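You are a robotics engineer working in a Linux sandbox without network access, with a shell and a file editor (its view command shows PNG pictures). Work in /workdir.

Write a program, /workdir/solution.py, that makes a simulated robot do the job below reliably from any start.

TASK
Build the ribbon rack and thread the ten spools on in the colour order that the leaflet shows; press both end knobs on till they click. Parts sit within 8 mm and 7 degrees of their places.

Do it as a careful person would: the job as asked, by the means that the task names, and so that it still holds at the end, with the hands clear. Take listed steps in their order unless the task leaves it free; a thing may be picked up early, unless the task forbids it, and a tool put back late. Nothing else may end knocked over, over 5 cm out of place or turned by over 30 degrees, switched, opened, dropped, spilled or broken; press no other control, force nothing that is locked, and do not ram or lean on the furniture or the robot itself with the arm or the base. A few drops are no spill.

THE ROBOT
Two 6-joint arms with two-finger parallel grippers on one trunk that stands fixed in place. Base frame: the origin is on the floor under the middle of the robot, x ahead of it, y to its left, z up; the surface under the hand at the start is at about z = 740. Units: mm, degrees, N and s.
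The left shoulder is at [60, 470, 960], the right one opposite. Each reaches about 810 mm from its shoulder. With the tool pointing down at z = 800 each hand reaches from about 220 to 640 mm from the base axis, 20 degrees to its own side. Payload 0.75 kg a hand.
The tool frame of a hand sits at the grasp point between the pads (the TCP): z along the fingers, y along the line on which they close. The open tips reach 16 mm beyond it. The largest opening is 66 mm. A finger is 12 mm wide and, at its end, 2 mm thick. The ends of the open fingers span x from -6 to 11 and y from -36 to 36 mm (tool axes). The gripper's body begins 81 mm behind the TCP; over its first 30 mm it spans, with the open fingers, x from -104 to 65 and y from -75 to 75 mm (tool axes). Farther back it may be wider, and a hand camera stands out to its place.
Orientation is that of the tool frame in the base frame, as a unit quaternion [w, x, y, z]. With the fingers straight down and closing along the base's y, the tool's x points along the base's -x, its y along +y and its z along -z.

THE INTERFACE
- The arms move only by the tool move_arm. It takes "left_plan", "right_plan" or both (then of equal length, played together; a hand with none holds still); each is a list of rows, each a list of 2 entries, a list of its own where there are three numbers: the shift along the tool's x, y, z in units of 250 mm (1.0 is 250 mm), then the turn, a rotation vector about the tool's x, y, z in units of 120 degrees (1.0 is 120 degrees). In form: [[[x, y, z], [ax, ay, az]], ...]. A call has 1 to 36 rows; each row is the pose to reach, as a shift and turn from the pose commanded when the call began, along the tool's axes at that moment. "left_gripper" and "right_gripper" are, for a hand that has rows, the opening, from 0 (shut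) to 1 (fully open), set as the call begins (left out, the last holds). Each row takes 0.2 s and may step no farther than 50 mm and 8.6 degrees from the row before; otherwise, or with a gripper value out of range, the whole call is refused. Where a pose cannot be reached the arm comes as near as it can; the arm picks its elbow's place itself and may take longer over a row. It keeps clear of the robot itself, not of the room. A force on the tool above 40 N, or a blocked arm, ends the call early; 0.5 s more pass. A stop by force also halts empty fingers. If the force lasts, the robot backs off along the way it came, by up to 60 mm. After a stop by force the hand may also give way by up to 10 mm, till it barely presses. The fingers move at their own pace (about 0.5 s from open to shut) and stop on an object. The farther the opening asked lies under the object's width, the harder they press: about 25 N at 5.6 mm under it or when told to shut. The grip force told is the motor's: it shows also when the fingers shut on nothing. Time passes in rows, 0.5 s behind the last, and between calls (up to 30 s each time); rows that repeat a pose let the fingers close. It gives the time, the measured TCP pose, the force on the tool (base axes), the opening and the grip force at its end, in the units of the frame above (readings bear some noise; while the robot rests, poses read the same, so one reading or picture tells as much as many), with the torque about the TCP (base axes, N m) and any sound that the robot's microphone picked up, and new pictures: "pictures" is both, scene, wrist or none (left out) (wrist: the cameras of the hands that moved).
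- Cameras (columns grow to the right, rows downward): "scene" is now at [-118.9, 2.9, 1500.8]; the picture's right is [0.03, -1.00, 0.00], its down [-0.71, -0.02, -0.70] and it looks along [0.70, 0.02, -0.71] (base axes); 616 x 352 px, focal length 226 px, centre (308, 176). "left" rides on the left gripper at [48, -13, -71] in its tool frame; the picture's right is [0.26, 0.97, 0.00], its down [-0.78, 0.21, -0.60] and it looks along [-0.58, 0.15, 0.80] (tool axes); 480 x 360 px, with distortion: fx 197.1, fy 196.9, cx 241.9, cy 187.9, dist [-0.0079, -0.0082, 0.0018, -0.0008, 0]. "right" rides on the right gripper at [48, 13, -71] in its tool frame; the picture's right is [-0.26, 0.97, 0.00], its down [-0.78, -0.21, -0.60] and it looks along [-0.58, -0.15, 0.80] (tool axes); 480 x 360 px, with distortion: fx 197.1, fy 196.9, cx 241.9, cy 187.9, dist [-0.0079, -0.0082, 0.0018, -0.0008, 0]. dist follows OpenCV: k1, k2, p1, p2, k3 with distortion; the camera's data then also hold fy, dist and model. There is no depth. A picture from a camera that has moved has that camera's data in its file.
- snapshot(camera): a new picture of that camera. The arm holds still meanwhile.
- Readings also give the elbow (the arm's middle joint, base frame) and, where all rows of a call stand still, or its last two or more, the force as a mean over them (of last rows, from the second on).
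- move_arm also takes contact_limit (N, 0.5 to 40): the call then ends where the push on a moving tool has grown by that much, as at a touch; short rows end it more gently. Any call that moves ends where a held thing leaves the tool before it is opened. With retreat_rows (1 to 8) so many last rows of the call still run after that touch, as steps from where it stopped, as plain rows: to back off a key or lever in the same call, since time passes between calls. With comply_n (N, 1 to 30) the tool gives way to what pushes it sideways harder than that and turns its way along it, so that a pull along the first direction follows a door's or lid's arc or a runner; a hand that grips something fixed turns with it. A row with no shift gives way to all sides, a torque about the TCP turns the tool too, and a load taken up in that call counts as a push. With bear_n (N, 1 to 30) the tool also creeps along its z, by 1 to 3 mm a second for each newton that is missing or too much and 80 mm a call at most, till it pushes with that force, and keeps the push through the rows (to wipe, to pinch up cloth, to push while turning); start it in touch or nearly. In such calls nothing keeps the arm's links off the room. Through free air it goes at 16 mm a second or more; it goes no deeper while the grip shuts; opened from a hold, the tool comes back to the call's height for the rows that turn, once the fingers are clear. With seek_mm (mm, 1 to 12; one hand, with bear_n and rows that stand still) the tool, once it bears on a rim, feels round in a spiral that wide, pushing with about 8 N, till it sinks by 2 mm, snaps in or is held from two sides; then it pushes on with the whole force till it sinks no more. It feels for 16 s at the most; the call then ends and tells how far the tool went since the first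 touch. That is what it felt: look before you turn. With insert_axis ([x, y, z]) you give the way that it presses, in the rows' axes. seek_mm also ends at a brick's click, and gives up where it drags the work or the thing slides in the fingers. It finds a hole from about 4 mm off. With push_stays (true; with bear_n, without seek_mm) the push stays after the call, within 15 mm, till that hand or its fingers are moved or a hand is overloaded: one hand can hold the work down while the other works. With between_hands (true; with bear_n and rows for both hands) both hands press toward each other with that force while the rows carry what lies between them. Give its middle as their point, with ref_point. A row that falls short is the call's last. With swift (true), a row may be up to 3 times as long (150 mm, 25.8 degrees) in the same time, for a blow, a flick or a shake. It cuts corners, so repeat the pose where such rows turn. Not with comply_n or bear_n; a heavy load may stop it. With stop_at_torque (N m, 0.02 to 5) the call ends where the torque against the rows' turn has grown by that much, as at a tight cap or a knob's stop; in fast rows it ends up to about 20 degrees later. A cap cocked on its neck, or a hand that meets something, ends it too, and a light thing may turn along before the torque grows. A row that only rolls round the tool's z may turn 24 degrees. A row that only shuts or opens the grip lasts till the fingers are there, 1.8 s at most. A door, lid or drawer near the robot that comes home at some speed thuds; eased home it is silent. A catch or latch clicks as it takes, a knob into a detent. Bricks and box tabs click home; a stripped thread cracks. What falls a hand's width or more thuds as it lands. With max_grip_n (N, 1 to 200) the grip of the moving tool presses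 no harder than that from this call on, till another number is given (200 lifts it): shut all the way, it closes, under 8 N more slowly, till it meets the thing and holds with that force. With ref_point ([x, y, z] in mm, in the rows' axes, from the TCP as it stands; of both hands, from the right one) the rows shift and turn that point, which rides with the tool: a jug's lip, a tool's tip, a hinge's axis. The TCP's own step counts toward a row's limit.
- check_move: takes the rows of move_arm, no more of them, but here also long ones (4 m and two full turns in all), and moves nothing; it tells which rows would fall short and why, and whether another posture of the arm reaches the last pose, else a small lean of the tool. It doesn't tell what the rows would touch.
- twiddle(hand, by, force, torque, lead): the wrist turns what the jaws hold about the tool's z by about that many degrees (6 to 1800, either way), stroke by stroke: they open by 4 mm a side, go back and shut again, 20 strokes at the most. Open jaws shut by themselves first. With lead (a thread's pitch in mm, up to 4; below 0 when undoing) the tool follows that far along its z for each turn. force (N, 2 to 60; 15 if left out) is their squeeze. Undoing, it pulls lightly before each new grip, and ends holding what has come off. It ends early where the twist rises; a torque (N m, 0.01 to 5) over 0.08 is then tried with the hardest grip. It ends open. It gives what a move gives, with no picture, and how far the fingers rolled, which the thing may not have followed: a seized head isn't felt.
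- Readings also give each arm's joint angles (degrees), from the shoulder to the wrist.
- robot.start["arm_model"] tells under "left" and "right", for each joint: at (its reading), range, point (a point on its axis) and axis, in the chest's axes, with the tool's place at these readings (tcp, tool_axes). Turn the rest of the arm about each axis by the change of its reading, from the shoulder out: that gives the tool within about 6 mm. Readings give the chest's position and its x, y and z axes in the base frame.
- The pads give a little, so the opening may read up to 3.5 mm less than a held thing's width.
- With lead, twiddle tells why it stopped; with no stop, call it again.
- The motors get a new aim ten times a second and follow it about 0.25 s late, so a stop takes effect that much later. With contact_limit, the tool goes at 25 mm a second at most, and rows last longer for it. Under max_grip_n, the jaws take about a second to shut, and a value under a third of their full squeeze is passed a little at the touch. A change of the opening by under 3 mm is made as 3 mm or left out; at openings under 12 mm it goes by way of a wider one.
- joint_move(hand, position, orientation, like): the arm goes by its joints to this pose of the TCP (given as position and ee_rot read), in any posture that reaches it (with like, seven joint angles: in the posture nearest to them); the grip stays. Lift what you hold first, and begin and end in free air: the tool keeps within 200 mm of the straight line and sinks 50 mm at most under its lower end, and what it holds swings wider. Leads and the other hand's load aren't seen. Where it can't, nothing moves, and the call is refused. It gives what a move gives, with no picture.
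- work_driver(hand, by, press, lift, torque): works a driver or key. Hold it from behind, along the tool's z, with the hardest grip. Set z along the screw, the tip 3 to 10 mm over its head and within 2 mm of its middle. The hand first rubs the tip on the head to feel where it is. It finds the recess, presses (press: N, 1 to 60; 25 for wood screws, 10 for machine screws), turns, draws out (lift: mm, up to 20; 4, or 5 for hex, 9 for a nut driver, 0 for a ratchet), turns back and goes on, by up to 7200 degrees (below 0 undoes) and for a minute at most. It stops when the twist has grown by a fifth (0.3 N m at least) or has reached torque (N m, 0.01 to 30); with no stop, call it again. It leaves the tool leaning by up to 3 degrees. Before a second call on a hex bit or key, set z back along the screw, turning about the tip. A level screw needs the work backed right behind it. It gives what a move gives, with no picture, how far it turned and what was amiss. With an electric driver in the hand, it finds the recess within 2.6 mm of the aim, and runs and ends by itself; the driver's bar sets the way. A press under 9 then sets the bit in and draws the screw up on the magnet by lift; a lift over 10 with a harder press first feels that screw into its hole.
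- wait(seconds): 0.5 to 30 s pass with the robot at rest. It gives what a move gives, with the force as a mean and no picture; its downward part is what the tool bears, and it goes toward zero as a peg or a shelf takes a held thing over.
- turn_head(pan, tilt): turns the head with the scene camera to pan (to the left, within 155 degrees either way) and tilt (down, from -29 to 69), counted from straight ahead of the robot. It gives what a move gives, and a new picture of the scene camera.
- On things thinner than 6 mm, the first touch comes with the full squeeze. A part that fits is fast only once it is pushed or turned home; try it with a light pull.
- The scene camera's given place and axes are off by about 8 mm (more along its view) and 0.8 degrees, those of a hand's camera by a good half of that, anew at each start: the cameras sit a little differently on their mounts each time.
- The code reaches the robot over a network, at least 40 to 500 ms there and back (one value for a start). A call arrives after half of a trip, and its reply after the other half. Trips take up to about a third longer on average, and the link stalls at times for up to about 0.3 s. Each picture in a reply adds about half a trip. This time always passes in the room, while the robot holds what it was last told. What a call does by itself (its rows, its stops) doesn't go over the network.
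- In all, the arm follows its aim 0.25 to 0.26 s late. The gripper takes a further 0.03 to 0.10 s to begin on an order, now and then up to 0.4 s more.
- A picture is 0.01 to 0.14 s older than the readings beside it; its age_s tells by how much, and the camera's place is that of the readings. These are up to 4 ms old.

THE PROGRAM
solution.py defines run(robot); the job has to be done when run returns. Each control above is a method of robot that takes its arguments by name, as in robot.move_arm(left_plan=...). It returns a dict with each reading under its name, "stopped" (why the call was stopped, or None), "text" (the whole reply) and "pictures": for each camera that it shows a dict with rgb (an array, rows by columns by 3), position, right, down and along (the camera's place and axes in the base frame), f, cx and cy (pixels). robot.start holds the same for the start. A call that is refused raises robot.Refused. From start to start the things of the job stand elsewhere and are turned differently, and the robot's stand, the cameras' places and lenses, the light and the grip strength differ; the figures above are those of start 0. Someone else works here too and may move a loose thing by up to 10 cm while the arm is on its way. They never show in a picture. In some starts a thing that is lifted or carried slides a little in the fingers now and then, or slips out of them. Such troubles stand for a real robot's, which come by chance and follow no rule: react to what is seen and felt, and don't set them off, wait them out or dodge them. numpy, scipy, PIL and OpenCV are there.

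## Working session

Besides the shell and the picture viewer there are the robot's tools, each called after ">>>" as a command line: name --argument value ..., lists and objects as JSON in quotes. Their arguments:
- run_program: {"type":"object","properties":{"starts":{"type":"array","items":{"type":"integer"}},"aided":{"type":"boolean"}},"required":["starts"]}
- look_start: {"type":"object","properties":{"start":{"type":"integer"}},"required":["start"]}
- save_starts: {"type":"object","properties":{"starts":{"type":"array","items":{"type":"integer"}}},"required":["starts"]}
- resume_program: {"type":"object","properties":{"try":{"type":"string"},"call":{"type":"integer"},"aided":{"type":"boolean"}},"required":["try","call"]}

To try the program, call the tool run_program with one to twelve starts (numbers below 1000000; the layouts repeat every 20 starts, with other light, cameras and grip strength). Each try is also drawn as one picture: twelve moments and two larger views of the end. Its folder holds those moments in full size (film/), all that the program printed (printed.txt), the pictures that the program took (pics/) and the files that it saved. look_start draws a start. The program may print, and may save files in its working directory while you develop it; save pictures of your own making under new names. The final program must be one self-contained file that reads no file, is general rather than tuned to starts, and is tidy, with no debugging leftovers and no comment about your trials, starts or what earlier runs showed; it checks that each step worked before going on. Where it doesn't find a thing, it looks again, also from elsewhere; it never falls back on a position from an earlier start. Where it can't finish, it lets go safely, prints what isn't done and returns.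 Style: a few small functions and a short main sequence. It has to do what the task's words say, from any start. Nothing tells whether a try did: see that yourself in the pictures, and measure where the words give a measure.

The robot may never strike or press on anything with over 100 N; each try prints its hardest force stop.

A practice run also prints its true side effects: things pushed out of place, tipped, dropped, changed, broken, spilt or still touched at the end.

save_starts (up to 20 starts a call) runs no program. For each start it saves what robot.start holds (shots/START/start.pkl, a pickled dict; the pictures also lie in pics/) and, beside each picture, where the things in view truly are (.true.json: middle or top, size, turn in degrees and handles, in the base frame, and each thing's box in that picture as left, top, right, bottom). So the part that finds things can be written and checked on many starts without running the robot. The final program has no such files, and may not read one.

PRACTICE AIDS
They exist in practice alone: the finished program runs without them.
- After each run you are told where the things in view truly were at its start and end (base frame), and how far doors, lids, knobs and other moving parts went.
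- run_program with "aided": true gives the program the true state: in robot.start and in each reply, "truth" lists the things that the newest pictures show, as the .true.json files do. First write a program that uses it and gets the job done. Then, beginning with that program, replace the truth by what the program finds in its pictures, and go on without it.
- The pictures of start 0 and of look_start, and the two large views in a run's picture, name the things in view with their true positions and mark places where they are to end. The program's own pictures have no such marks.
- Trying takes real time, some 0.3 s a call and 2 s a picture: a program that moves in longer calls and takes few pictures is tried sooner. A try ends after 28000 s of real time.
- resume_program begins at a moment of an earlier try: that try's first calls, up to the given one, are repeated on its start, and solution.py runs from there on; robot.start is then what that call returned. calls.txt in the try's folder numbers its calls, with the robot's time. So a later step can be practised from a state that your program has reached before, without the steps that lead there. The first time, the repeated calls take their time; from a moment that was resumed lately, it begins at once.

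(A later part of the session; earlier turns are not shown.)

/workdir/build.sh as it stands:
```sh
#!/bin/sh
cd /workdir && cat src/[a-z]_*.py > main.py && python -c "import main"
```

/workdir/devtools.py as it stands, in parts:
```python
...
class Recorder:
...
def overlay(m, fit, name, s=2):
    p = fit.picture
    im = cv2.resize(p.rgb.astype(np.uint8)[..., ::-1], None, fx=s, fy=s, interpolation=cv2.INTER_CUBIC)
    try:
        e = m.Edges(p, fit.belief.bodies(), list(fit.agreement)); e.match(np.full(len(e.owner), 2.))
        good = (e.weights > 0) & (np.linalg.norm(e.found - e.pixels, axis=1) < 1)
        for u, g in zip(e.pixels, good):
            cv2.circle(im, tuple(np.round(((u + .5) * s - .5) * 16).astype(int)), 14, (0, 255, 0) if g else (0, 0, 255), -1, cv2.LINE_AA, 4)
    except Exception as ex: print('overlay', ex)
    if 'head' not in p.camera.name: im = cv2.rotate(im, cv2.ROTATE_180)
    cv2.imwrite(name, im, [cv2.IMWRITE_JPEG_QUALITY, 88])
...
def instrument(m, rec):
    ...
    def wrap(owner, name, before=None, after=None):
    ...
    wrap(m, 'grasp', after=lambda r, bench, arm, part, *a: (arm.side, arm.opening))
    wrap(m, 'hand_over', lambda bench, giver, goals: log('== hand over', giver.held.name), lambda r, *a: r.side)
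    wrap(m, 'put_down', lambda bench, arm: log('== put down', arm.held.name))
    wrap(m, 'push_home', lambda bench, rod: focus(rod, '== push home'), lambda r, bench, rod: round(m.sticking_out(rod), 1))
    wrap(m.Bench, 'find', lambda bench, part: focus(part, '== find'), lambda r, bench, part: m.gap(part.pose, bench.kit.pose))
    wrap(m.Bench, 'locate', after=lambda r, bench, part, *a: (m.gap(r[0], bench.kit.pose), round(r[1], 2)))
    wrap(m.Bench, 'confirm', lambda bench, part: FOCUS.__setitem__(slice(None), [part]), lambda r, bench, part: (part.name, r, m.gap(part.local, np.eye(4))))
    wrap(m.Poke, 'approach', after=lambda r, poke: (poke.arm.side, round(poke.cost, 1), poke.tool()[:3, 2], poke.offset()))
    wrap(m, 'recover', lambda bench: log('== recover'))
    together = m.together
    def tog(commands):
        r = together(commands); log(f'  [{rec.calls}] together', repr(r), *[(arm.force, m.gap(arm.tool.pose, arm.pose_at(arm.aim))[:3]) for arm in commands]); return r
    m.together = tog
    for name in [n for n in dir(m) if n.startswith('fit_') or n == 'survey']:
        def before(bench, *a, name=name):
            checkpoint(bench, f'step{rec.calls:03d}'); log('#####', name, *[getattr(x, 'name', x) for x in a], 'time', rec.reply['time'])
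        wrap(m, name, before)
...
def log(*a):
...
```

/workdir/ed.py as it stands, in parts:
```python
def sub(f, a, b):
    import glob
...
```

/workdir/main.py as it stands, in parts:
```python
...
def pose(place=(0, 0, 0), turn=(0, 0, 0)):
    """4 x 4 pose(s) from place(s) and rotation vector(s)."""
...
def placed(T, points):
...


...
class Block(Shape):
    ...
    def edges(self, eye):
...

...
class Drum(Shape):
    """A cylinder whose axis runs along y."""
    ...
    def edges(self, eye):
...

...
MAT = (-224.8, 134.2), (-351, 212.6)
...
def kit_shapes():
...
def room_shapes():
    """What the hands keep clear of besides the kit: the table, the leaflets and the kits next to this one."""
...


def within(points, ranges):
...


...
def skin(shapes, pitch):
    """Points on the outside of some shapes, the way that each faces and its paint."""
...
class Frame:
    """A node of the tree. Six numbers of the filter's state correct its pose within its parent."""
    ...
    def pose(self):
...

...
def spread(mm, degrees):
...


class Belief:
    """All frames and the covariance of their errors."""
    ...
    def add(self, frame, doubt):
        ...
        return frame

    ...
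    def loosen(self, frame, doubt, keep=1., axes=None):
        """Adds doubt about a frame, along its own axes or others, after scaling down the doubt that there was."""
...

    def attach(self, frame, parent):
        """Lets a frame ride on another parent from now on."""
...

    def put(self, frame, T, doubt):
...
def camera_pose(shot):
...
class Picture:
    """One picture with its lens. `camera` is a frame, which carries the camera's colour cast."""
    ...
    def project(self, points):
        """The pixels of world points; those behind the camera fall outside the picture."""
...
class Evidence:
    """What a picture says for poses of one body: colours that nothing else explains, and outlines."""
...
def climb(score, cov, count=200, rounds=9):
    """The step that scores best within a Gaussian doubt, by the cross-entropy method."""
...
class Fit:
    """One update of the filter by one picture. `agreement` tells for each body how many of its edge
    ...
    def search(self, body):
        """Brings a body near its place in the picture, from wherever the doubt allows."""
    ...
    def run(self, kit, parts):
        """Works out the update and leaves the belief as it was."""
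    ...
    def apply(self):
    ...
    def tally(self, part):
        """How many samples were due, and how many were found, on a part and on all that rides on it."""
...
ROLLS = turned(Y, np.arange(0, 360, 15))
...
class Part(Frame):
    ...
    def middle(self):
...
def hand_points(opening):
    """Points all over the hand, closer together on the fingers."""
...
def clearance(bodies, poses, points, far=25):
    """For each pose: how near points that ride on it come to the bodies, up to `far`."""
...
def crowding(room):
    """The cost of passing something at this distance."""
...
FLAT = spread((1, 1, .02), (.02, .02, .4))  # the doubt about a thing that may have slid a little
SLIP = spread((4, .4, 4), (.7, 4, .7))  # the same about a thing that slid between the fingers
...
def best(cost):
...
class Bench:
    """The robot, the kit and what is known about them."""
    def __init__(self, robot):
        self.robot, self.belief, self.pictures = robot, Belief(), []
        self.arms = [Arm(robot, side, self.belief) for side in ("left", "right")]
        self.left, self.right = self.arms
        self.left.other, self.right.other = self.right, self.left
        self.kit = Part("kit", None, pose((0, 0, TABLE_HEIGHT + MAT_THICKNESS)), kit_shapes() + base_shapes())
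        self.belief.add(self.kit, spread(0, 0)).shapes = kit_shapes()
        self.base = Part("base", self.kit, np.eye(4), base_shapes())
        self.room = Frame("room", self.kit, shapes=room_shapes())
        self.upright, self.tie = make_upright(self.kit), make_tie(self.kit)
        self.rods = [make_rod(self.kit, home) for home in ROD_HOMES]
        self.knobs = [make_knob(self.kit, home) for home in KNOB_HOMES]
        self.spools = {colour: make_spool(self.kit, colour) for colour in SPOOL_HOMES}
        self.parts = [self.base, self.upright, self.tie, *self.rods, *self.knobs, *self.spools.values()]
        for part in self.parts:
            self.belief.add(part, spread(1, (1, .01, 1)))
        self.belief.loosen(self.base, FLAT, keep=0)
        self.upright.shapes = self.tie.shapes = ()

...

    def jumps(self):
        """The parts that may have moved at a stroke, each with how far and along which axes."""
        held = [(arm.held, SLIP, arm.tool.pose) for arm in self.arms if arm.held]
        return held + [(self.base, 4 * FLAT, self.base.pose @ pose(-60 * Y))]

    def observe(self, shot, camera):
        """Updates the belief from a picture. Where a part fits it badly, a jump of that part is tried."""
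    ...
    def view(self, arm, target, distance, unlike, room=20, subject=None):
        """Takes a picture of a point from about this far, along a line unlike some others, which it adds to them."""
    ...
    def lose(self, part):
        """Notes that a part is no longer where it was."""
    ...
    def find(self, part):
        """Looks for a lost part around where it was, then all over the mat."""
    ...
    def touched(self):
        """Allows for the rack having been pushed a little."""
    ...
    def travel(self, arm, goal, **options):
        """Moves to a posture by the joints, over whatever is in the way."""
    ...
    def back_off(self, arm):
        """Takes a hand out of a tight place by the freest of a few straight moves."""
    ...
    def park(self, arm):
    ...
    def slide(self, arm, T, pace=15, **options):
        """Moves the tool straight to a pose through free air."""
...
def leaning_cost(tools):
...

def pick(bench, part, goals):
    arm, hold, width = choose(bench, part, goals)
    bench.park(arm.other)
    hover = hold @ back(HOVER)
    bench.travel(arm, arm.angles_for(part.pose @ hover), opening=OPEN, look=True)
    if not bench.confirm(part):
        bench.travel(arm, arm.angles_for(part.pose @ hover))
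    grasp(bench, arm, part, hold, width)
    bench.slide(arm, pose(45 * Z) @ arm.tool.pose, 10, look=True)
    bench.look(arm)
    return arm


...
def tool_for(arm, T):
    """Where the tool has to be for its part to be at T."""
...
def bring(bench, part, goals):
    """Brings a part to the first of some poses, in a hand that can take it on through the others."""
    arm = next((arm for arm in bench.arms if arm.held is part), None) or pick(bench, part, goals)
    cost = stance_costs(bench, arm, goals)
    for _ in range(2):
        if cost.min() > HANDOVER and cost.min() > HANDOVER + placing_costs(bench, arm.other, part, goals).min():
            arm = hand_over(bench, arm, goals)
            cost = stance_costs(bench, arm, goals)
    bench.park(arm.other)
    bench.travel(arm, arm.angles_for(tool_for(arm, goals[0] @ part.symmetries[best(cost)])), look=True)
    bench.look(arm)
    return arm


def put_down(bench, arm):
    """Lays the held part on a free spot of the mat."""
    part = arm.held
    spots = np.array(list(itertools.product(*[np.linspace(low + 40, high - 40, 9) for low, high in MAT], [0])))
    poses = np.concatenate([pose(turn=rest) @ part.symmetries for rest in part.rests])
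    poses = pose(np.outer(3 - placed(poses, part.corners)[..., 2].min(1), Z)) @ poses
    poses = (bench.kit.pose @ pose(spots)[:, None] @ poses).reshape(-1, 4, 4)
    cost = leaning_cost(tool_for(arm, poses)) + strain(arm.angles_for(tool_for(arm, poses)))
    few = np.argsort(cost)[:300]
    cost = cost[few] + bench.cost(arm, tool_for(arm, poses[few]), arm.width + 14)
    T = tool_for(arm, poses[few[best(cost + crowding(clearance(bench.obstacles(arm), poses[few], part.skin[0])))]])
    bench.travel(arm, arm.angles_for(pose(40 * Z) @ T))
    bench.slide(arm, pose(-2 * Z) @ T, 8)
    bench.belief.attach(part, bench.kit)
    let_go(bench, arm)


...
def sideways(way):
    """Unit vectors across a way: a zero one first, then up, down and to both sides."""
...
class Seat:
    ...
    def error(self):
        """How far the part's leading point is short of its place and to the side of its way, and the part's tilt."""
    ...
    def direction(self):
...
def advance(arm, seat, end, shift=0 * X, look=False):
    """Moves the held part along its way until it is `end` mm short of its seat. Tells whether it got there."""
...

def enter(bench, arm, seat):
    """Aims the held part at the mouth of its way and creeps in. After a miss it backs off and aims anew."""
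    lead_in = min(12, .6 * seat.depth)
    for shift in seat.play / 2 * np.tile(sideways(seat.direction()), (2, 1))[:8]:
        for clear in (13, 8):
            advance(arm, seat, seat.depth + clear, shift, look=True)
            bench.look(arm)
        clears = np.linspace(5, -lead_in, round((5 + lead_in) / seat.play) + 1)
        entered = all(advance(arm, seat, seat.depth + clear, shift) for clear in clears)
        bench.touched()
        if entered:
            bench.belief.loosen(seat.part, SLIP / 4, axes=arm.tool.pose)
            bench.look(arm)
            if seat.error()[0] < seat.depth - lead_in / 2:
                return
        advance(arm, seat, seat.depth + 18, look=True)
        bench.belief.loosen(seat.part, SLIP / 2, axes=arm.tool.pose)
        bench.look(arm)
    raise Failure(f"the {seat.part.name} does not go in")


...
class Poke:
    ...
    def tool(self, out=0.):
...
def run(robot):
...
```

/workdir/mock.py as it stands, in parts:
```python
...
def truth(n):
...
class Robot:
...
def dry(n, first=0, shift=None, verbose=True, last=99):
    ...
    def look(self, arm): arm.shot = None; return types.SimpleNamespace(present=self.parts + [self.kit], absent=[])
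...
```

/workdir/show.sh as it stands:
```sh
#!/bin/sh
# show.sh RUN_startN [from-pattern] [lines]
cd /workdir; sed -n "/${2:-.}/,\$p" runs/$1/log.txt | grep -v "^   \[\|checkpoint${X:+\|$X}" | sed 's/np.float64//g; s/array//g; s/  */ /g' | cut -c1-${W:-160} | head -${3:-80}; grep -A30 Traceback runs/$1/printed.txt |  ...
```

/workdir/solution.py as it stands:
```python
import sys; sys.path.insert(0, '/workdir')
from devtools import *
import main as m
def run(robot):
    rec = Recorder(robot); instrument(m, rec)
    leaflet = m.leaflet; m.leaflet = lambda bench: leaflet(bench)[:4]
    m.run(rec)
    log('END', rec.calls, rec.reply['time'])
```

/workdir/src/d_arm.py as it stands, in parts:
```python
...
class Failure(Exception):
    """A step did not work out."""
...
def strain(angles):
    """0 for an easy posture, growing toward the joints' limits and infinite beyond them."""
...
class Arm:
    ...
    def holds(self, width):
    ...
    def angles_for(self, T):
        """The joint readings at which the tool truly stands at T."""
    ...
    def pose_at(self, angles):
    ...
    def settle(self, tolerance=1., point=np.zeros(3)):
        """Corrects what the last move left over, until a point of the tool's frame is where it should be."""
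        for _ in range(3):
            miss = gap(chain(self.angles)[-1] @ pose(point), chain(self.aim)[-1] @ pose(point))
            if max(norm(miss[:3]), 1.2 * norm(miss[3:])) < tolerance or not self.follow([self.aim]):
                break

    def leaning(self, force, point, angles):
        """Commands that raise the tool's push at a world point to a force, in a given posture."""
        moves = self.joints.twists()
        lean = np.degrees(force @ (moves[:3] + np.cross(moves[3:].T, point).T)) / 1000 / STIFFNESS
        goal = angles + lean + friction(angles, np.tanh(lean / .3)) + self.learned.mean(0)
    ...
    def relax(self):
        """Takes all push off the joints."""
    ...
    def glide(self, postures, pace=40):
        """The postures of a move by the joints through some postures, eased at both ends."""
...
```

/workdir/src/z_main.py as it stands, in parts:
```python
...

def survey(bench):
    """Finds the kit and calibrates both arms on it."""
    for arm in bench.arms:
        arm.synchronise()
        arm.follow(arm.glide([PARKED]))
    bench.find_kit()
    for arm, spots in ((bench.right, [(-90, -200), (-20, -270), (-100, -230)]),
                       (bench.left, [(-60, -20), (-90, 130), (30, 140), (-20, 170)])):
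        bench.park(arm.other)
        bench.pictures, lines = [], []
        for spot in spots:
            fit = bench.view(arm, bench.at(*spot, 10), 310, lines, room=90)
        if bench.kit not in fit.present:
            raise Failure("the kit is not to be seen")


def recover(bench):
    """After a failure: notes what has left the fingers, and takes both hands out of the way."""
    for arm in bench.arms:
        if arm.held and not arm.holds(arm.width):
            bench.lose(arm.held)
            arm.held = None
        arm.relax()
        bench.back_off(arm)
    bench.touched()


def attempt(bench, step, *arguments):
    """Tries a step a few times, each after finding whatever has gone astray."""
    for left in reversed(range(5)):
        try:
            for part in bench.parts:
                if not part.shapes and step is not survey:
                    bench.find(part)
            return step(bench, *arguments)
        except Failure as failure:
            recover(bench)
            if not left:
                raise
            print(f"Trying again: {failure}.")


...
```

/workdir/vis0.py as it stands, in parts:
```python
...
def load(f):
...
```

View /workdir/view/a.png

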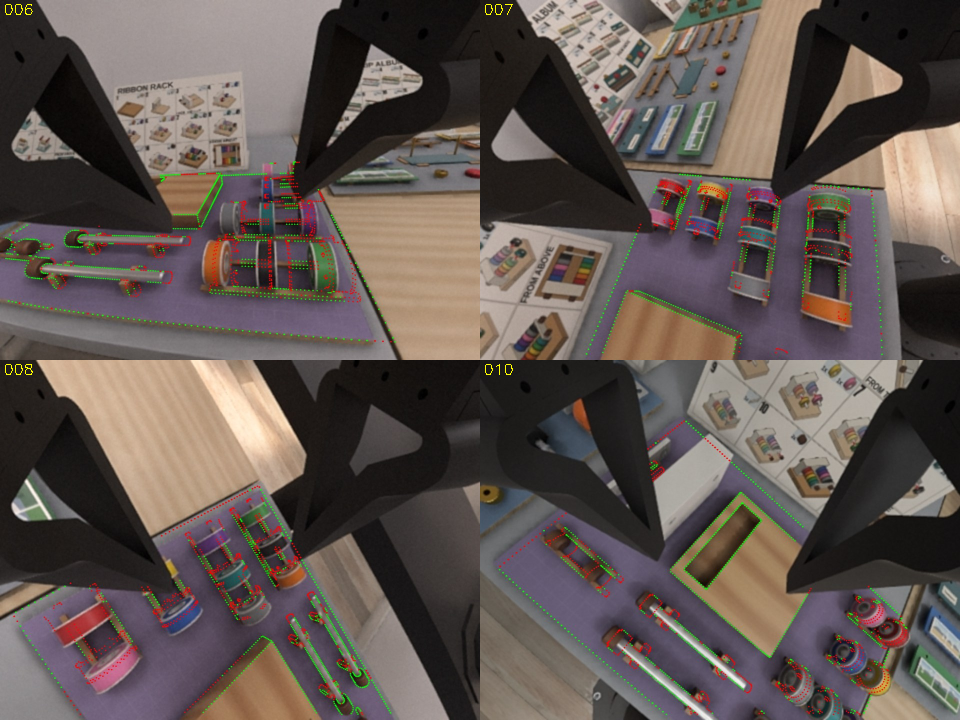

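```bash
cd /workdir; cat ed.py; cat playback.py | head -40; cat mock.py
```

```text
def sub(f, a, b):
    import glob
    f = glob.glob('/workdir/src/' + f + '_*.py')[0] if len(f) == 1 else f
    s = open(f).read(); assert s.count(a) == 1, (f, a, s.count(a)); open(f, 'w').write(s.replace(a, b))
"""playback.py RUN : runs that run's solution.py (with the present main.py) against its recorded replies."""
import sys, runpy, shutil
from devtools import *
import devtools
class Done(BaseException): pass
class Playback:
    class Refused(Exception): pass
    def __init__(s, folder):
        s.R = records(folder); s.start = unpack(s.R[0][2]); s.k = 0
    def __getattr__(s, name):
        def call(**kw):
            s.k += 1
            if s.k >= len(s.R): raise Done
            n, k, r = s.R[s.k]
            if n != name or set(k) != set(kw): print('diverged at', s.k, n, list(k), name, list(kw)); raise Done
            return unpack(r)
        return call
def play(run, source=None):
    folder = os.path.abspath(glob.glob('/workdir/runs/' + run + '*')[0]); robot = Playback(folder)
    shutil.rmtree('/workdir/view/play', ignore_errors=True); os.makedirs('/workdir/view/play'); os.chdir('/workdir/view/play')
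    try: runpy.run_path(source or folder + '/solution.py')['run'](robot)
    except Done: pass
if __name__ == '__main__': play(*sys.argv[1:])
"""Kinematic dry run of the planner on the layouts: mock.py LAYOUT [first step]"""
from devtools import *
import json, types
import main as m
from main import *
def truth(n):
    things = {}
    for f in glob.glob(f'/workdir/shots/{n}/pics/*.true.json'):
        for t in json.load(open(f))['things']: things.setdefault(t['name'], t)
    return things
class Robot:
    class Refused(Exception): pass
    def __init__(s, n):
        s.start = pickle.load(open(f'/workdir/shots/{n}/start.pkl', 'rb')); s.state = dict(s.start, pictures={}, stopped=None, text=''); s.calls = 0; s.width = 0
    def move_arm(s, **kw):
        s.calls += 1
        for side in ('left', 'right'):
            if side + '_plan' in kw:
                T = Arm.read_pose(types.SimpleNamespace(side=side), s.state); row = kw[side + '_plan'][-1]
                T = T @ pose(np.array(row[0]) * 250, np.array(row[1]) * 120)
                s.state[side + '_position'] = T[:3, 3]; s.state[side + '_ee_rot'] = np.roll(Rotation.from_matrix(T[:3, :3]).as_quat(), 1)
            if side + '_gripper' in kw: s.state[side + '_opening'] = kw[side + '_gripper'] * 66 or s.width
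        return dict(s.state, pictures={side: 1 for side in ('left', 'right') if 'pictures' in kw and side + '_plan' in kw})
    def joint_move(s, **kw): return s.state
def dry(n, first=0, shift=None, verbose=True, last=99):
    robot = Robot(n); bench = Bench(robot); things = truth(n); out = []
    say = lambda *a: out.append(' '.join(str(x) for x in a))
    c = np.array([t for k, t in things.items() if 'red' in k][0]['centre']); kit = np.r_[np.round((c[:2] - (554, -161)) / 50) * 50, 0] + (475.25, 157.85, 749)
    move = np.zeros(3) if shift is None else np.r_[shift, 0] + (475.25, 157.85, 749) - kit
    bench.belief.put(bench.kit, pose(kit + move), spread(0, 0))
    u, t = things['white upright'], things['white tie bar']
    bench.belief.put(bench.upright, pose(np.array(u['centre']) - 48.5 * Z + move, (u['yaw'] + 90) * Z), spread(0, 0))
    bench.belief.put(bench.tie, pose(np.array(t['centre']) + move, (t['yaw'] + 90) * Z) @ turned(X, t['tilt']), spread(0, 0))
    for p in bench.parts: p.shapes = p.model
    for arm in bench.arms: arm.follow(arm.glide([PARKED]))
    m.friction = lambda a, d: 0 * a
    def look(self, arm): arm.shot = None; return types.SimpleNamespace(present=self.parts + [self.kit], absent=[])
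    Bench.look = look; m.borne = lambda *a: True; m.squeeze = lambda *a: True; Arm.press = lambda *a: True
    def grasp(bench, arm, part, hold, width):
        robot.width = width; O['grasp'](bench, arm, part, hold, width); robot.width = 0
        k = np.argmin([abs((part.symmetries @ g) - hold).sum((1, 2)).min() for g in part.grips])
        say(f'{arm.side[0].upper()}:w{width:g},z{(arm.tool.pose[:3, 2]).round(1)}'.replace(' ', ''))
    def stance_costs(*a): c = O['stance_costs'](*a); say(f'st{c.min():.1f}'); return c
    def inspect(self): say(f'poke{self.arm.side[0].upper()}{self.cost:.1f}'); O['inspect'](self)
    m.grasp, m.stance_costs, Poke.inspect = grasp, stance_costs, inspect
    for k, (name, step, *args) in enumerate(leaflet(bench)[1:last]):
        t0 = time.time(); out.clear()
        if k < first:
            if step is fit_upright: bench.belief.attach(bench.upright, bench.base); bench.upright.local = pose(SLOT_FLOOR * Z)
            if step is fit_rod: bench.belief.attach(args[0], bench.upright); args[0].local = pose(args[1] * X); hang(bench, args[0], 0, 0)
            if step is fit_spool: bench.belief.attach(args[1], args[0]); args[1].local = pose((18 - ROD_LENGTH) * Y); args[0].threaded.append(args[1]); shove(bench, args[0], ROD_LENGTH); hang(bench, args[0], 0, 0)
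            if step is fit_tie: bench.belief.attach(bench.tie, bench.upright); bench.tie.local = pose((0, -129.5, 63))
            continue
        try: step(bench, *args)
        except Failure as f: say('FAILURE', f); print(n, name, *out, traceback.extract_tb(f.__traceback__)[-3].name, traceback.extract_tb(f.__traceback__)[-2].name); return
        if verbose: print(n, name, *out, f'({time.time() - t0:.0f}s)', flush=True)
    print(n, 'calls', robot.calls)
O = dict(grasp=m.grasp, stance_costs=m.stance_costs, inspect=Poke.inspect)
if __name__ == '__main__':
    for n in sys.argv[1].split(','): dry(int(n), int(sys.argv[2]) if len(sys.argv) > 2 else 0)
```

```bash
cd /workdir; cat > e1.py <<'E'
from ed import sub
sub('a', '''    return [Drum("steel", 5.5, (-167.7, 0)), Drum("brown", 11.9, (0, 16.8)), Drum("brown", 9.6, (16.8, 19))]''',
'''    return [Drum("steel", 5.5, (-167.7, 0)), Drum("brown", 11.1, (0, .8)), Drum("brown", 11.9, (.8, 16.4)),
            Drum("brown", 9.4, (16.4, 19))]''')
sub('c', '''def climb(score, cov, count=200, rounds=9):
    """The step that scores best within a Gaussian doubt, by the cross-entropy method."""
    random = np.random.default_rng(0)
''', '''def climb(score, cov, count=200, rounds=9):
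    """The step that scores best within a Gaussian doubt, by the cross-entropy method."""
''')
sub('c', 'draws = random.multivariate_normal', 'draws = RANDOM.multivariate_normal')
sub('a', 'X, Y, Z = np.eye(3)\n', 'X, Y, Z = np.eye(3)\nRANDOM = np.random.default_rng(0)\n')
sub('f', '''        random = np.random.default_rng(len(self.pictures))
''', '')
sub('f', 'middle[:2] + random.uniform', 'middle[:2] + RANDOM.uniform')
sub('f', 'np.outer(random.uniform', 'np.outer(RANDOM.uniform')
sub('f', 'steps = random.normal', 'steps = RANDOM.normal')
sub('c', '''        self.pixels = picture.project(points[keep])
''', '''        self.pixels = picture.project(points[keep])
        self.tolerance = np.maximum(.5 * picture.focal[0] / norm(points[keep] - eye, axis=1), 1)
''')
sub('c', '''                self.agreement[body] = len(own), np.sum((weights > 0) & (abs(miss) < 1)) / max(len(own), 1)
''', '''                found = (weights > 0) & (abs(miss) < edges.tolerance[own])
                self.agreement[body] = len(own), found.sum() / max(len(own), 1)
''')
sub('c', '''        if self.doubt(kit) > 4:
            self.search(kit)''', '''        self.searched = self.doubt(kit) > 4
        if self.searched:
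            self.search(kit)''')
sub('f', 'SLIP = spread((4, .4, 4), (.7, 4, .7))', 'SLIP = spread((4, .15, 4), (.3, 4, .3))')
sub('f', '''        """The parts that may have moved at a stroke, each with how far and along which axes."""
        held = [(arm.held, SLIP, arm.tool.pose) for arm in self.arms if arm.held]
        return held + [(self.base, 4 * FLAT, self.base.pose @ pose(-60 * Y))]
''', '''        """The parts that may have moved at a stroke: each with how far and along which axes,
        and with the share of its edges under which that is to be suspected."""
        held = [(arm.held, SLIP, arm.tool.pose, .72) for arm in self.arms if arm.held]
        return held + [(self.base, 4 * FLAT, self.base.pose @ pose(-60 * Y), .72 if self.pushed else .35)]
''')
sub('f', '''        for part, doubt, axes in self.jumps():
            due, found = fit.tally(part)
            if due >= 12 and found < .72 * due:''', '''        if fit.searched:
            fits = [fit] + [Fit(self.belief, picture).run(self.kit, parts) for _ in range(3)]
            fit = max(fits, key=lambda fit: fit.tally(self.kit)[1])
        for part, doubt, axes, suspect in self.jumps():
            due, found = fit.tally(part)
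            if due >= 12 and found < suspect * due:''')
sub('f', '''                if now_found > max(found + 4, max(found / due + .12, .45) * now_due):''',
'''                if now_found > max(found + 4, max(found / due + .15, .55) * now_due):''')
sub('f', '''        fit.apply()
''', '''        fit.apply()
        self.pushed &= self.base not in fit.present
''')
sub('f', '''        self.robot, self.belief, self.pictures = robot, Belief(), []
''', '''        self.robot, self.belief, self.pictures, self.pushed = robot, Belief(), [], False
        self.head = self.belief.add(Frame("head camera", None), spread(0, 0))
''')
sub('f', '''        camera = self.belief.add(Frame("head camera", None, camera_pose(shot)), spread((7, 7, 12), .8))
        evidence = Evidence(Picture(shot, camera), self.kit''', '''        self.belief.put(self.head, camera_pose(shot), spread((7, 7, 12), .8))
        evidence = Evidence(Picture(shot, self.head), self.kit''')
sub('f', '        return self.observe(shot, camera)\n\n    def view', '        return self.observe(shot, self.head)\n\n    def view')
sub('f', '''        """Allows for the rack having been pushed a little."""
''', '''        """Allows for the rack having been pushed a little."""
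        self.pushed = True
''')
E
python e1.py && ./build.sh
python - <<'E'
from ed import sub
sub('/workdir/devtools.py', "good = (e.weights > 0) & (np.linalg.norm(e.found - e.pixels, axis=1) < 1)", "good = (e.weights > 0) & (np.linalg.norm(e.found - e.pixels, axis=1) < e.tolerance)")
E
for s in 9 17; do X='advance' W=130 ./show.sh 033_start$s '## fit_rod' 400 | grep -A1 'camera' | grep -v '^--' | paste - - | cut -c1-170 | sed 's/camera//; s/base.*//' | head -22; echo; done
```

```text
[117] left  0.4s kit:433/0.75/0.85 rod:144/0.62/0.80	 [117-117] confirm ('rod', True, ([-133.51, 21.34, 18.21, -0.03, 0. , 0.13]))
[118] left  0.4s kit:253/0.71/0.82 rod:144/0.78/0.79	 [117-127] grasp ('left', 10.9)
[128] left  0.9s kit:189/0.65/0.85 rod:70/0.71/0.85	 held [41.4 0.1 9.3] [57.3 -0.29 0.29] 
[129] left  0.3s kit:229/0.78/0.86 rod:72/0.72/0.75	 held [41.5 0.1 9.3] [57.3 -0.34 0.23] 
[130] left  0.8s kit:211/0.72/0.87 rod:70/0.69/0.76	 held [41.5 0.1 9.4] [57.3 -0.4 0.23] 
[131] left  0.3s kit:201/0.79/0.86 rod:69/0.75/0.76	 held [41.9 0.1 9.4] [57.3 -0.34 0.4 ] 
[139] left  0.3s kit:192/0.93/0.85 rod:68/0.74/0.71	 held [41.9 -0. 8.2] [57.3 -0.52 -0.34] 
[159] left  0.3s kit:267/0.78/0.85 rod:91/0.85/0.81	 [159-159] confirm ('rod', True, ([43.78, 96.15, 69.4 , -0.01, 0. , -0.61]))
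[161] left  0.4s kit:416/0.74/0.86 rod:36/0.81/0.67 green:26/0.85/0.19!	 [161-161] confirm ('rod', True, ([44.28, 96.08, 68.35, -0.28, 0. , -0.76]))
[178] left  0.4s kit:452/0.85/0.88 rod:71/0.92/0.62	 [159-178] push_home 0.6
[180] left  0.3s kit:506/0.77/0.80 rod:149/0.68/0.75	 [180-180] confirm ('rod', True, ([-189.54, 21.11, 18.36, 0.1 , -0. , 0.01]))
[181] left  0.4s kit:324/0.75/0.87 rod:147/0.72/0.80	 [180-185] grasp ('left', 8.6)
[186] left  0.8s kit:169/0.69/0.89 rod:76/0.76/0.73	 held [43.7 0.1 2.4] [56.61 -2.29 -8.48] 
[187] left  0.4s kit:358/0.95/0.86 rod:60/0.77/0.77	 held [43.6 0.2 2.9] [56.61 -2.46 -8.59] 
[188] left  0.4s kit:345/0.93/0.87 rod:59/0.75/0.78	 held [43.6 0.2 3.2] [56.61 -2.52 -8.59] 
[189] left  0.4s kit:347/0.89/0.87 rod:60/0.73/0.80	 held [43.6 0.3 3.4] [56.61 -2.52 -8.59] 
[195] left  1.1s kit:356/0.94/0.87 rod:61/0.67/0.79	 held [43.5 0.4 3.6] [56.61 -2.46 -8.42] 
[196] left  1.3s kit:350/0.93/0.87 rod:61/0.70/0.79	 held [43.5 0.4 3.6] [56.61 -2.52 -8.59] 
[197] left  0.8s kit:351/0.85/0.87 rod:63/0.73/0.80	 held [43.6 0.4 3.7] [56.56 -2.52 -8.65] 
[203] left  1.0s kit:348/0.93/0.87 rod:60/0.65/0.81	 held [43.4 0.5 4.2] [56.67 -2.41 -8.08] 
[204] left  0.4s kit:343/0.88/0.86 rod:61/0.74/0.82	 held [43.2 0.5 4.2] [56.73 -2.35 -7.56] 
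[205] left  0.4s kit:355/0.80/0.84 rod:57/0.75/0.74	 held [43.1 0.5 4.2] [56.78 -2.23 -7.22] 

[41] left  0.4s kit:441/0.81/0.77 rod:141/0.60/0.80 green:46/0.76/0.22! purple:52/0.81/0.25!	 [41-41] confirm ('rod', True, ([-133.47, 21.27, 18.34, -0.06, -0. , -0
[42] left  0.4s kit:256/0.73/0.79 rod:141/0.67/0.77	 [41-47] grasp ('left', 8.9)
[48] left  1.0s kit:142/0.67/0.78 rod:74/0.65/0.76	 held [42.1 0.5 2.9] [57.3 0.4 -0.34] 
[49] left  0.6s kit:161/0.89/0.69 rod:95/0.63/0.70	 held [42.7 0.6 1. ] [56.67 -0.92 -8.31] 
[50] left  0.7s kit:119/0.92/0.79 rod:69/0.74/0.73	 held [42.8 0.5 0.6] [56.73 -0.92 -8.19] 
[51] left  0.3s kit:111/0.92/0.80 rod:71/0.75/0.72	 held [42.8 0.5 0.5] [56.73 -0.92 -8.08] 
[57] left  1.8s kit:129/0.91/0.79 rod:74/0.72/0.74	 held [42.8 0.4 1.1] [56.61 -1.2 -8.65] 
[58] left  0.7s kit:124/0.94/0.80 rod:73/0.75/0.73	 held [42.9 0.4 0.8] [56.67 -1.15 -8.54] 
[59] left  0.3s kit:111/0.91/0.81 rod:71/0.79/0.72	 held [42.9 0.4 0.8] [56.61 -1.2 -8.65] 
[65] left  1.6s kit:125/0.93/0.79 rod:74/0.69/0.73	 held [42.8 0.5 1.3] [56.56 -1.26 -8.94] 
[66] left  0.4s kit:119/0.91/0.79 rod:72/0.72/0.72	 held [42.9 0.5 1.3] [56.56 -1.32 -9.11] 
[67] left  0.8s kit:108/0.92/0.80 rod:71/0.66/0.74	 held [42.8 0.4 1.3] [56.56 -1.32 -9.17] 
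[74] left  1.8s kit:125/0.91/0.79 rod:74/0.72/0.74	 held [42.8 0.5 1.7] [56.5 -1.38 -9.4 ] 
[75] left  0.8s kit:111/0.90/0.80 rod:71/0.69/0.74	 held [42.9 0.5 1.6] [56.5 -1.43 -9.34] 
[76] left  0.9s kit:110/0.90/0.80 rod:72/0.67/0.73	 held [42.9 0.5 1.4] [56.5 -1.43 -9.4 ] 
[83] left  1.7s kit:127/0.90/0.79 rod:74/0.68/0.73	 held [42.9 0.6 2.1] [56.5 -1.43 -9.45] 
[84] left  0.8s kit:119/0.89/0.78 rod:73/0.70/0.75	 held [43. 0.6 2. ] [56.5 -1.43 -9.34] 
[85] left  0.9s kit:107/0.92/0.80 rod:72/0.67/0.73	 held [43. 0.6 2. ] [56.5 -1.43 -9.28] 
[91] left  1.0s kit:121/0.90/0.79 rod:73/0.66/0.75	 held [42.9 0.5 2. ] [56.56 -1.43 -9.17] 
[92] left  1.4s kit:115/0.90/0.80 rod:73/0.64/0.73	 held [43. 0.5 1.8] [56.56 -1.38 -9.11] 
[93] left  1.7s kit:101/0.91/0.80 rod:71/0.65/0.75	 held [43. 0.5 1.8] [56.56 -1.38 -9.05] 
[99] left  1.8s kit:126/0.91/0.79 rod:74/0.65/0.74	 held [43. 0.5 2. ] [56.5 -1.43 -9.4 ] 
```

```bash
cd /workdir; cat > e2.py <<'E'
from ed import sub
sub('f', '''    def jumps(self):
''', '''    def jumps(self, camera):
''')
sub('f', '''        held = [(arm.held, SLIP, arm.tool.pose, .72) for arm in self.arms if arm.held]
''', '''        held = [(arm.held, SLIP, arm.tool.pose, .72) for arm in self.arms
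                if arm.held and not (arm.held in self.rods and camera is arm.camera)]
''')
sub('f', 'in self.jumps():', 'in self.jumps(camera):')
sub('g', '''def pick(bench, part, goals):''', '''def witness(bench, arm):
    """Lets the other hand look at the held part from the side, where a slip shows best."""
    bench.belief.loosen(arm.held, SLIP, axes=arm.tool.pose)
    edgewise = (arm.tool.pose @ ROLLS[::2])[:, :3, 0]
    bench.view(arm.other, arm.held.middle(), 210, list(edgewise), 35, arm.held)
    bench.park(arm.other)


def watch(bench, arm):
    """Looks at the held part. A hand's own camera hardly tells the tilt of a rod, so a doubtful one is witnessed."""
    due, found = bench.look(arm).tally(arm.held)
    if arm.held in bench.rods and found <= .55 * due:
        witness(bench, arm)


def pick(bench, part, goals):''')
sub('g', '''    bench.slide(arm, pose(45 * Z) @ arm.tool.pose, 10, look=True)
    bench.look(arm)
''', '''    bench.slide(arm, pose(45 * Z) @ arm.tool.pose, 10, look=True)
    watch(bench, arm)
''')
sub('g', '''part.symmetries[best(cost)])), look=True)
    bench.look(arm)
''', '''part.symmetries[best(cost)])), look=True)
    watch(bench, arm)
''')
sub('g', '''    spots = np.array(list(itertools.product(*[np.linspace(low + 40, high - 40, 9) for low, high in MAT], [0])))
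    poses = np.concatenate([pose(turn=rest) @ part.symmetries for rest in part.rests])
    poses = pose(np.outer(3 - placed(poses, part.corners)[..., 2].min(1), Z)) @ poses
    poses = (bench.kit.pose @ pose(spots)[:, None] @ poses).reshape(-1, 4, 4)
    cost = leaning_cost(tool_for(arm, poses)) + strain(arm.angles_for(tool_for(arm, poses)))
    few = np.argsort(cost)[:300]
    cost = cost[few] + bench.cost(arm, tool_for(arm, poses[few]), arm.width + 14)
    T = tool_for(arm, poses[few[best(cost + crowding(clearance(bench.obstacles(arm), poses[few], part.skin[0])))]])
    bench.travel(arm, arm.angles_for(pose(40 * Z) @ T))
    bench.slide(arm, pose(-2 * Z) @ T, 8)
    bench.belief.attach(part, bench.kit)
''', '''    stances = np.concatenate([pose(turn=rest) @ part.symmetries for rest in part.rests])
    stances = stances[np.argsort(leaning_cost(tool_for(arm, stances)))[:4]]
    stances = pose(np.outer(-placed(stances, part.corners)[..., 2].min(1), Z)) @ stances
    count = 1000
    drops = RANDOM.choice((3, 8, 14), count)
    spots = np.transpose([RANDOM.uniform(low + 30, high - 30, count) for low, high in MAT] + [drops])
    poses = bench.kit.pose @ pose(spots, np.outer(RANDOM.uniform(0, 360, count), Z)) @ np.resize(stances, (count, 4, 4))
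    tools = tool_for(arm, poses)
    obstacles = [body for body in bench.obstacles(arm) if body is not bench.kit] + [bench.rails]
    cost = drops / 3 + leaning_cost(tools) + bench.cost(arm, tools, arm.width + 14)
    cost += 2 * crowding(clearance(obstacles, pose(np.outer(2 - drops, Z)) @ poses, part.skin[0]))
    cost[~within(placed(inv(bench.kit.pose), placed(poses, part.skin[0].mean(0)[None])[:, 0]), MAT)] += 5
    T = tools[best(cost)]
    bench.travel(arm, arm.angles_for(pose(40 * Z) @ T))
    bench.slide(arm, pose(-2 * Z) @ T, 8)
    bench.belief.attach(part, bench.kit)
    bench.belief.loosen(part, spread(3, 4))
''')
sub('f', '''        self.room = Frame("room", self.kit, shapes=room_shapes())
''', '''        self.room = Frame("room", self.kit, shapes=room_shapes())
        self.rails = Frame("rails", self.kit, shapes=kit_shapes()[1:])
''')
sub('h', '''def enter(bench, arm, seat):
    """Aims the held part at the mouth of its way and creeps in. After a miss it backs off and aims anew."""
    lead_in = min(12, .6 * seat.depth)
    for shift in seat.play / 2 * np.tile(sideways(seat.direction()), (2, 1))[:8]:
        for clear in (13, 8):
            advance(arm, seat, seat.depth + clear, shift, look=True)
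            bench.look(arm)
        clears = np.linspace(5, -lead_in, round((5 + lead_in) / seat.play) + 1)
        entered = all(advance(arm, seat, seat.depth + clear, shift) for clear in clears)
        bench.touched()
        if entered:
            bench.belief.loosen(seat.part, SLIP / 4, axes=arm.tool.pose)
            bench.look(arm)
            if seat.error()[0] < seat.depth - lead_in / 2:
                return
        advance(arm, seat, seat.depth + 18, look=True)
        bench.belief.loosen(seat.part, SLIP / 2, axes=arm.tool.pose)
        bench.look(arm)
    raise Failure(f"the {seat.part.name} does not go in")
''', '''def feel(arm, seat):
    """Slides the held part around on the rim that it has met, ever wider. Returns the shift at which it sank in."""
    rim, across = seat.error()[0], sideways(seat.direction())[1::2]
    for k in range(14):
        shift = seat.play * (.35 + k / 12) * np.array([np.cos(1.25 * k), np.sin(1.25 * k)]) @ across
        advance(arm, seat, rim - 6, shift)
        if seat.error()[0] < rim - 3.3:
            return shift


def creep(arm, seat, end):
    """Moves the held part past the mouth of its way in short steps. Tells whether it got in."""
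    shift, start = 0 * X, seat.depth + 5
    for short in np.linspace(start, end, round((start - end) / max(seat.play, 2.7)) + 1):
        if short < seat.error()[0] and not advance(arm, seat, short, shift):
            shift = feel(arm, seat)
            if shift is None:
                return False
    return True


def enter(bench, arm, seat):
    """Aims the held part at the mouth of its way and leads it in. After a miss it backs off and aims anew."""
    lead_in = min(12, .6 * seat.depth)
    for _ in range(3):
        for clear in (13, 8):
            advance(arm, seat, seat.depth + clear, look=True)
            watch(bench, arm)
        entered = creep(arm, seat, seat.depth - lead_in)
        bench.touched()
        if entered:
            bench.belief.loosen(seat.part, SLIP / 4, axes=arm.tool.pose)
            watch(bench, arm)
            if seat.error()[0] < seat.depth - lead_in / 2:
                return
        advance(arm, seat, seat.depth + 25, look=True)
        bench.look(arm)
        witness(bench, arm)
    raise Failure(f"the {seat.part.name} does not go in")
''')
sub('z', '''def recover(bench):
    """After a failure: notes what has left the fingers, and takes both hands out of the way."""
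    for arm in bench.arms:
        if arm.held and not arm.holds(arm.width):
            bench.lose(arm.held)
            arm.held = None
        arm.relax()
        bench.back_off(arm)
    bench.touched()
''', '''def recover(bench, afresh):
    """After a failure: notes what has left the fingers, and takes both hands out of the way.
    To start afresh, a held part is laid down."""
    for arm in bench.arms:
        if arm.held and not arm.holds(arm.width):
            bench.lose(arm.held)
            arm.held = None
        arm.relax()
        bench.back_off(arm)
        if arm.held and afresh:
            put_down(bench, arm)
    bench.touched()
''')
sub('z', '''    for left in reversed(range(5)):
        try:
            for part in bench.parts:
                if not part.shapes and step is not survey:
                    bench.find(part)
            return step(bench, *arguments)
        except Failure as failure:
            recover(bench)
            if not left:
                raise
            print(f"Trying again: {failure}.")
''', '''    for failures in range(ATTEMPTS):
        try:
            if failures:
                recover(bench, afresh=failures % 2 == 0)
            for part in bench.parts:
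                if not part.shapes and step is not survey:
                    bench.find(part)
            return step(bench, *arguments)
        except Failure as failure:
            if failures == ATTEMPTS - 1:
                raise
            print(f"Trying again: {failure}.")
''')
sub('z', '''def survey(bench):''', '''ATTEMPTS = 7


def survey(bench):''')
sub('z', '''    for arm in bench.arms:
        try:
            if arm.held:
                put_down(bench, arm)
            bench.park(arm)
        except Failure as failure:
            print(f"The {arm.side} hand is not clear: {failure}.")
''', '''    for _ in range(3):
        try:
            recover(bench, afresh=True)
            for arm in bench.arms:
                bench.park(arm)
            return
        except Failure as failure:
            print(f"The hands are not clear yet: {failure}.")
''')
sub('/workdir/devtools.py', "wrap(m, 'recover', lambda bench: log('== recover'))", "wrap(m, 'recover', lambda bench, afresh: log('== recover', afresh)); wrap(m, 'witness', lambda bench, arm: log('== witness')); wrap(m, 'feel', lambda arm, seat: log('== feel'), lambda r, *a: r)")
sub('/workdir/mock.py', "types.SimpleNamespace(present=self.parts + [self.kit], absent=[])", "types.SimpleNamespace(present=self.parts + [self.kit], absent=[], tally=lambda p: (1, 1))")
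E
python e2.py && ./build.sh; export OMP_NUM_THREADS=1; (timeout 560 python mock.py 7,9,18,19,3 13 > view/m1.txt 2>&1 &  timeout 560 python mock.py 5,6,14,15,17 13 > view/m2.txt 2>&1; wait); cat view/m1.txt view/m2.txt | cut -c1-200
```

```text
7 tie bar pokeL0.9 pokeL0.9 L:w7.6,z[0.-0.2-1.] st0.2 (5s)
7 far knob pokeL0.8 L:w24,z[0.0.3-1.] st0.5 pokeL0.8 pokeR2.4 (5s)
7 near knob pokeL0.8 L:w24,z[-0.0.3-1.] st0.2 pokeL0.8 pokeR1.2 (5s)
7 calls 93
9 tie bar pokeL0.9 pokeL0.9 L:w7.6,z[-0.0.-1.] stinf FAILURE no hand reaches there hand_over meeting
18 tie bar pokeL0.9 pokeL0.9 L:w7.6,z[0.60.3-0.8] st0.9 FAILURE no free way insert bring
19 tie bar pokeL0.9 pokeL0.9 L:w7.6,z[0.3-0.-0.9] stinf FAILURE no free way bring hand_over
3 tie bar pokeL0.9 pokeL0.9 L:w7.6,z[0.-0.-1.] stinf R:w7.6,z[-0.31.-0.1] st0.2 (9s)
3 far knob pokeL0.8 L:w20,z[-0.30.-1.] stinf R:w24,z[0.30.9-0.3] st0.3 pokeL0.8 pokeR1.2 (14s)
3 near knob pokeL0.8 L:w24,z[0.-0.3-1.] st1.2 pokeL0.8 pokeR1.2 (7s)
3 calls 112
5 tie bar pokeL0.9 pokeL0.9 L:w7.6,z[-0.20.-1.] st0.1 (3s)
5 far knob pokeL0.8 L:w24,z[0.0.3-1.] st0.8 pokeL0.8 pokeRinf FAILURE no hand reaches there inspect inspect
6 tie bar pokeL0.9 pokeL0.9 L:w7.6,z[0.10.1-1.] st0.2 (3s)
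6 far knob pokeL0.8 L:w24,z[0.0.3-1.] st0.9 pokeL0.8 pokeRinf FAILURE no hand reaches there inspect inspect
14 tie bar pokeL0.9 pokeL0.9 L:w7.6,z[-0.2-0.-1.] stinf R:w7.6,z[-0.10.9-0.3] st1.0 (3s)
14 far knob pokeL0.9 L:w20,z[-0.30.-1.] stinf R:w24,z[-0.21.-0.2] st0.4 pokeL0.8 pokeR1.3 (8s)
14 near knob pokeL0.8 L:w24,z[-0.-0.3-1.] st2.0 pokeL0.8 pokeR1.2 (6s)
14 calls 113
15 tie bar pokeL0.9 pokeL0.9 L:w32,z[0.0.-1.] stinf R:w7.6,z[0.0.8-0.7] stinf L:w7.6,z[-0.2-1.-0.2] st0.2 (6s)
15 far knob pokeL0.8 L:w24,z[0.0.3-1.] st0.5 pokeL0.8 pokeR2.3 (5s)
15 near knob pokeL0.8 L:w24,z[-0.0.3-1.] st0.2 pokeL0.8 pokeR1.2 (8s)
15 calls 112
17 tie bar pokeL0.9 pokeL0.9 L:w7.6,z[-0.2-0.-1.] stinf R:w7.6,z[-0.30.8-0.5] st1.1 (5s)
17 far knob pokeL0.9 L:w20,z[-0.30.-1.] stinf R:w24,z[-0.21.-0.2] st0.3 pokeL0.8 pokeR1.3 (8s)
17 near knob pokeL0.8 L:w24,z[-0.-0.3-1.] st2.0 pokeL0.8 pokeR1.2 (6s)
17 calls 115
```

```bash
cd /workdir; python - <<'E'
import pickle
s=pickle.load(open('shots/5/start.pkl','rb'))
print(s['arm_model']['right']['range'], s['chest position'])
for n in range(20):
    s=pickle.load(open(f'shots/{n}/start.pkl','rb')); print(n, s['chest position'], s['left_position'], s['right_position'])
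E
```

```text
[[-175.0, 175.0], [-104.0, 70.0], [0.0, 0.0], [2.0, 178.0], [-175.0, 175.0], [-105.0, 126.0], [-175.0, 175.0]] [0.2, 0.1, 960.1]
0 [-0.0, 0.1, 959.8] [321.9, 147.1, 1000.4] [275.7, -85.8, 1076.4]
1 [-0.0, 0.2, 960.1] [349.5, 45.5, 1022.5] [382.1, -222.9, 1022.1]
2 [-0.0, -0.1, 960.0] [345.9, 234.8, 1023.7] [342.0, -83.0, 964.5]
3 [0.0, 0.0, 960.2] [387.5, 154.7, 965.3] [323.0, -143.7, 1018.7]
4 [-0.1, -0.1, 959.9] [336.0, 109.1, 1045.3] [381.5, -168.1, 965.4]
5 [0.2, 0.1, 960.1] [388.2, 374.3, 1031.3] [283.1, -50.6, 1050.7]
6 [-0.1, -0.1, 959.8] [434.3, 371.0, 1014.7] [350.2, -20.2, 963.5]
7 [0.0, 0.1, 960.1] [389.4, 406.9, 989.9] [350.3, 5.9, 962.9]
8 [-0.0, 0.0, 960.0] [321.7, 146.9, 1030.8] [280.2, -67.7, 1052.6]
9 [-0.1, 0.2, 960.0] [364.5, 204.8, 988.7] [322.8, -143.3, 990.4]
10 [-0.0, 0.1, 960.1] [357.3, 217.4, 1033.3] [332.3, -118.8, 1008.1]
11 [-0.2, 0.1, 959.9] [304.4, 181.9, 1093.2] [277.5, -79.2, 1082.7]
12 [0.1, -0.1, 959.9] [324.7, 140.4, 1040.0] [309.9, -171.2, 1059.2]
13 [0.1, 0.1, 960.1] [374.9, 184.9, 1013.7] [279.3, -71.9, 1046.4]
14 [-0.0, 0.1, 960.1] [331.8, 120.4, 1000.4] [327.0, -132.7, 1022.6]
15 [0.1, 0.2, 959.9] [429.9, 383.9, 1037.3] [287.4, -10.9, 1039.2]
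16 [0.2, -0.0, 960.1] [370.4, 193.7, 1000.5] [277.5, -77.4, 1079.7]
17 [-0.1, 0.1, 959.8] [269.7, 105.8, 1076.7] [313.3, -729.8, 1050.2]
18 [0.0, -0.0, 960.0] [315.8, 160.4, 1032.2] [326.9, -134.0, 1049.1]
19 [-0.2, -0.0, 960.1] [320.3, 151.1, 1010.9] [371.3, -190.5, 1006.8]
```

>>> save_starts --starts '[25,5005,5006,700009]'

```text
shots/25: start.pkl, pics/000_scene.true.json, pics/000_right.true.json, pics/000_left.true.json
shots/5005: start.pkl, pics/000_scene.true.json, pics/000_right.true.json, pics/000_left.true.json
shots/5006: start.pkl, pics/000_scene.true.json, pics/000_right.true.json, pics/000_left.true.json
shots/700009: start.pkl, pics/000_scene.true.json, pics/000_right.true.json, pics/000_left.true.json
```

```bash
cd /workdir; python - <<'E'
from mock import *
for n in (5,25,5005,6,5006,9,700009):
    t=truth(n); print(n, {k.split()[-1][:3]+k[:2]: (np.round(v['centre'][:2]).tolist(), v['yaw']) for k,v in t.items() if 'red' in k or 'upright' in k or 'tie' in k})
E
```

```text
5 {'uprwh': ([530.0, 351.0], -90.0), 'spore': ([604.0, -61.0], 0.0), 'barwh': ([530.0, 434.0], -90.0)}
25 {'uprwh': ([530.0, 351.0], -90.0), 'spore': ([604.0, -61.0], 0.0), 'barwh': ([530.0, 434.0], -90.0)}
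5005 {'uprwh': ([530.0, 351.0], -90.0), 'spore': ([604.0, -61.0], 0.0), 'barwh': ([530.0, 434.0], -90.0)}
6 {'uprwh': ([530.0, 351.0], -90.0), 'spore': ([604.0, -61.0], 0.0), 'barwh': ([590.0, 435.0], 124.0)}
5006 {'uprwh': ([530.0, 351.0], -90.0), 'spore': ([604.0, -61.0], 0.0), 'barwh': ([590.0, 435.0], 124.0)}
9 {'uprwh': ([580.0, 251.0], -90.0), 'spore': ([654.0, -161.0], 0.0), 'barwh': ([580.0, 334.0], -90.0)}
700009 {'uprwh': ([580.0, 251.0], -90.0), 'spore': ([654.0, -161.0], 0.0), 'barwh': ([580.0, 334.0], -90.0)}
```

```bash
cd /workdir; cat > e3.py <<'E'
from ed import sub
sub('d', '(-100, -50, 24, -168, 14, -168), (100, 66, 150, 168, 110, 168)', '(-100, -50, 22, -168, 12, -168), (100, 68.5, 150, 168, 115, 168)')
sub('d', '(10, 8, 25, 30, 20, 20)', '(10, 10, 27, 30, 22, 24)')
sub('h', 'itertools.product(range(0, 360, 15), (0, 15, 30, 45, 60), range(0, 360, 30))', 'itertools.product(range(0, 360, 10), (0, 15, 30, 40, 50, 60), range(0, 360, 30))')
E
python e3.py; ./build.sh; cat > t43.py <<'E'
from mock import *
import mock
orig = Bench.travel
def travel(self, arm, goal, **o):
    try: return orig(self, arm, goal, **o)
    except Failure:
        print('start', arm.angles, 'goal', goal, arm.tool.pose[:3,3], arm.pose_at(goal)[:3,3])
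        points = hand_points(round(arm.opening)); points = np.vstack([points, placed(arm.held.local, arm.held.skin[0])])
        up=np.array([0,-1,0,0,0,0])
        for route in ([arm.angles+28*up, goal+28*up, goal],):
            path = arm.glide(route, 20)
            for b in self.obstacles(arm):
                r = clearance([b], arm.pose_at(path), points)
                if r.min()<6: print(b.name, r.round())
        raise
Bench.travel = travel
for n in (18,19,5): dry(n, 13)
E
OMP_NUM_THREADS=1 python t43.py
```

```text
start [-19.85  43.22  78.78  47.32  36.43 -76.77] goal [-55.09  63.68  35.73  37.11  60.77 -68.19] [651.04 349.37 825.43] [526.64 -14.92 837.47]
room [ 2.  3.  5.  7.  9. 11. 14. 17. 20. 24. 25. 25. 25. 25. 25. 25. 25. 25. 25. 25. 25. 25. 25. 25. 25. 25. 25. 25. 25. 25. 25. 25. 25. 25. 25. 25. 25. 25. 25. 25. 25. 25. 25. 25. 25. 25. 25. 25. 25.
 25. 25. 25. 25. 25. 25. 25. 25. 25. 25. 25. 25. 25. 25. 25.]
18 tie bar pokeL0.8 pokeL0.8 L:w7.6,z[0.60.3-0.8] st0.7 FAILURE no free way bring travel
start [-16.    38.56  81.17   4.69  40.58 -12.08] goal [ -27.65   28.71  103.73 -102.61   59.94  -49.63] [602.51 325.39 821.04] [439.48  80.63 952.49]
room [-13. -11. -10.  -8.  -6.  -4.  -2.   1.   4.   7.  11.  15.  20.  25.  25.  25.  25.  25.  25.  25.  25.  25.  25.  25.  25.  25.  25.  25.  25.  25.  25.  25.  25.  25.  25.  25.  25.  25.  25.
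  25.  25.  25.  25.  25.  25.  25.  25.  25.  25.  25.  25.  25.  25.  25.  25.  25.  25.  25.  25.  25.  25.  25.  25.  25.  25.  25.  25.  25.  25.]
19 tie bar pokeL0.8 pokeL0.8 L:w7.6,z[0.3-0.-0.9] stinf FAILURE no free way hand_over travel
5 tie bar pokeL0.8 pokeL0.8 L:w7.6,z[-0.20.-1.] st0.1 (4s)
5 far knob pokeL0.8 L:w24,z[0.0.3-1.] st0.8 pokeL0.7 pokeR5.7 (6s)
5 near knob pokeL0.8 L:w24,z[-0.0.3-1.] st0.2 pokeL0.7 pokeR1.2 (8s)
5 calls 94
```

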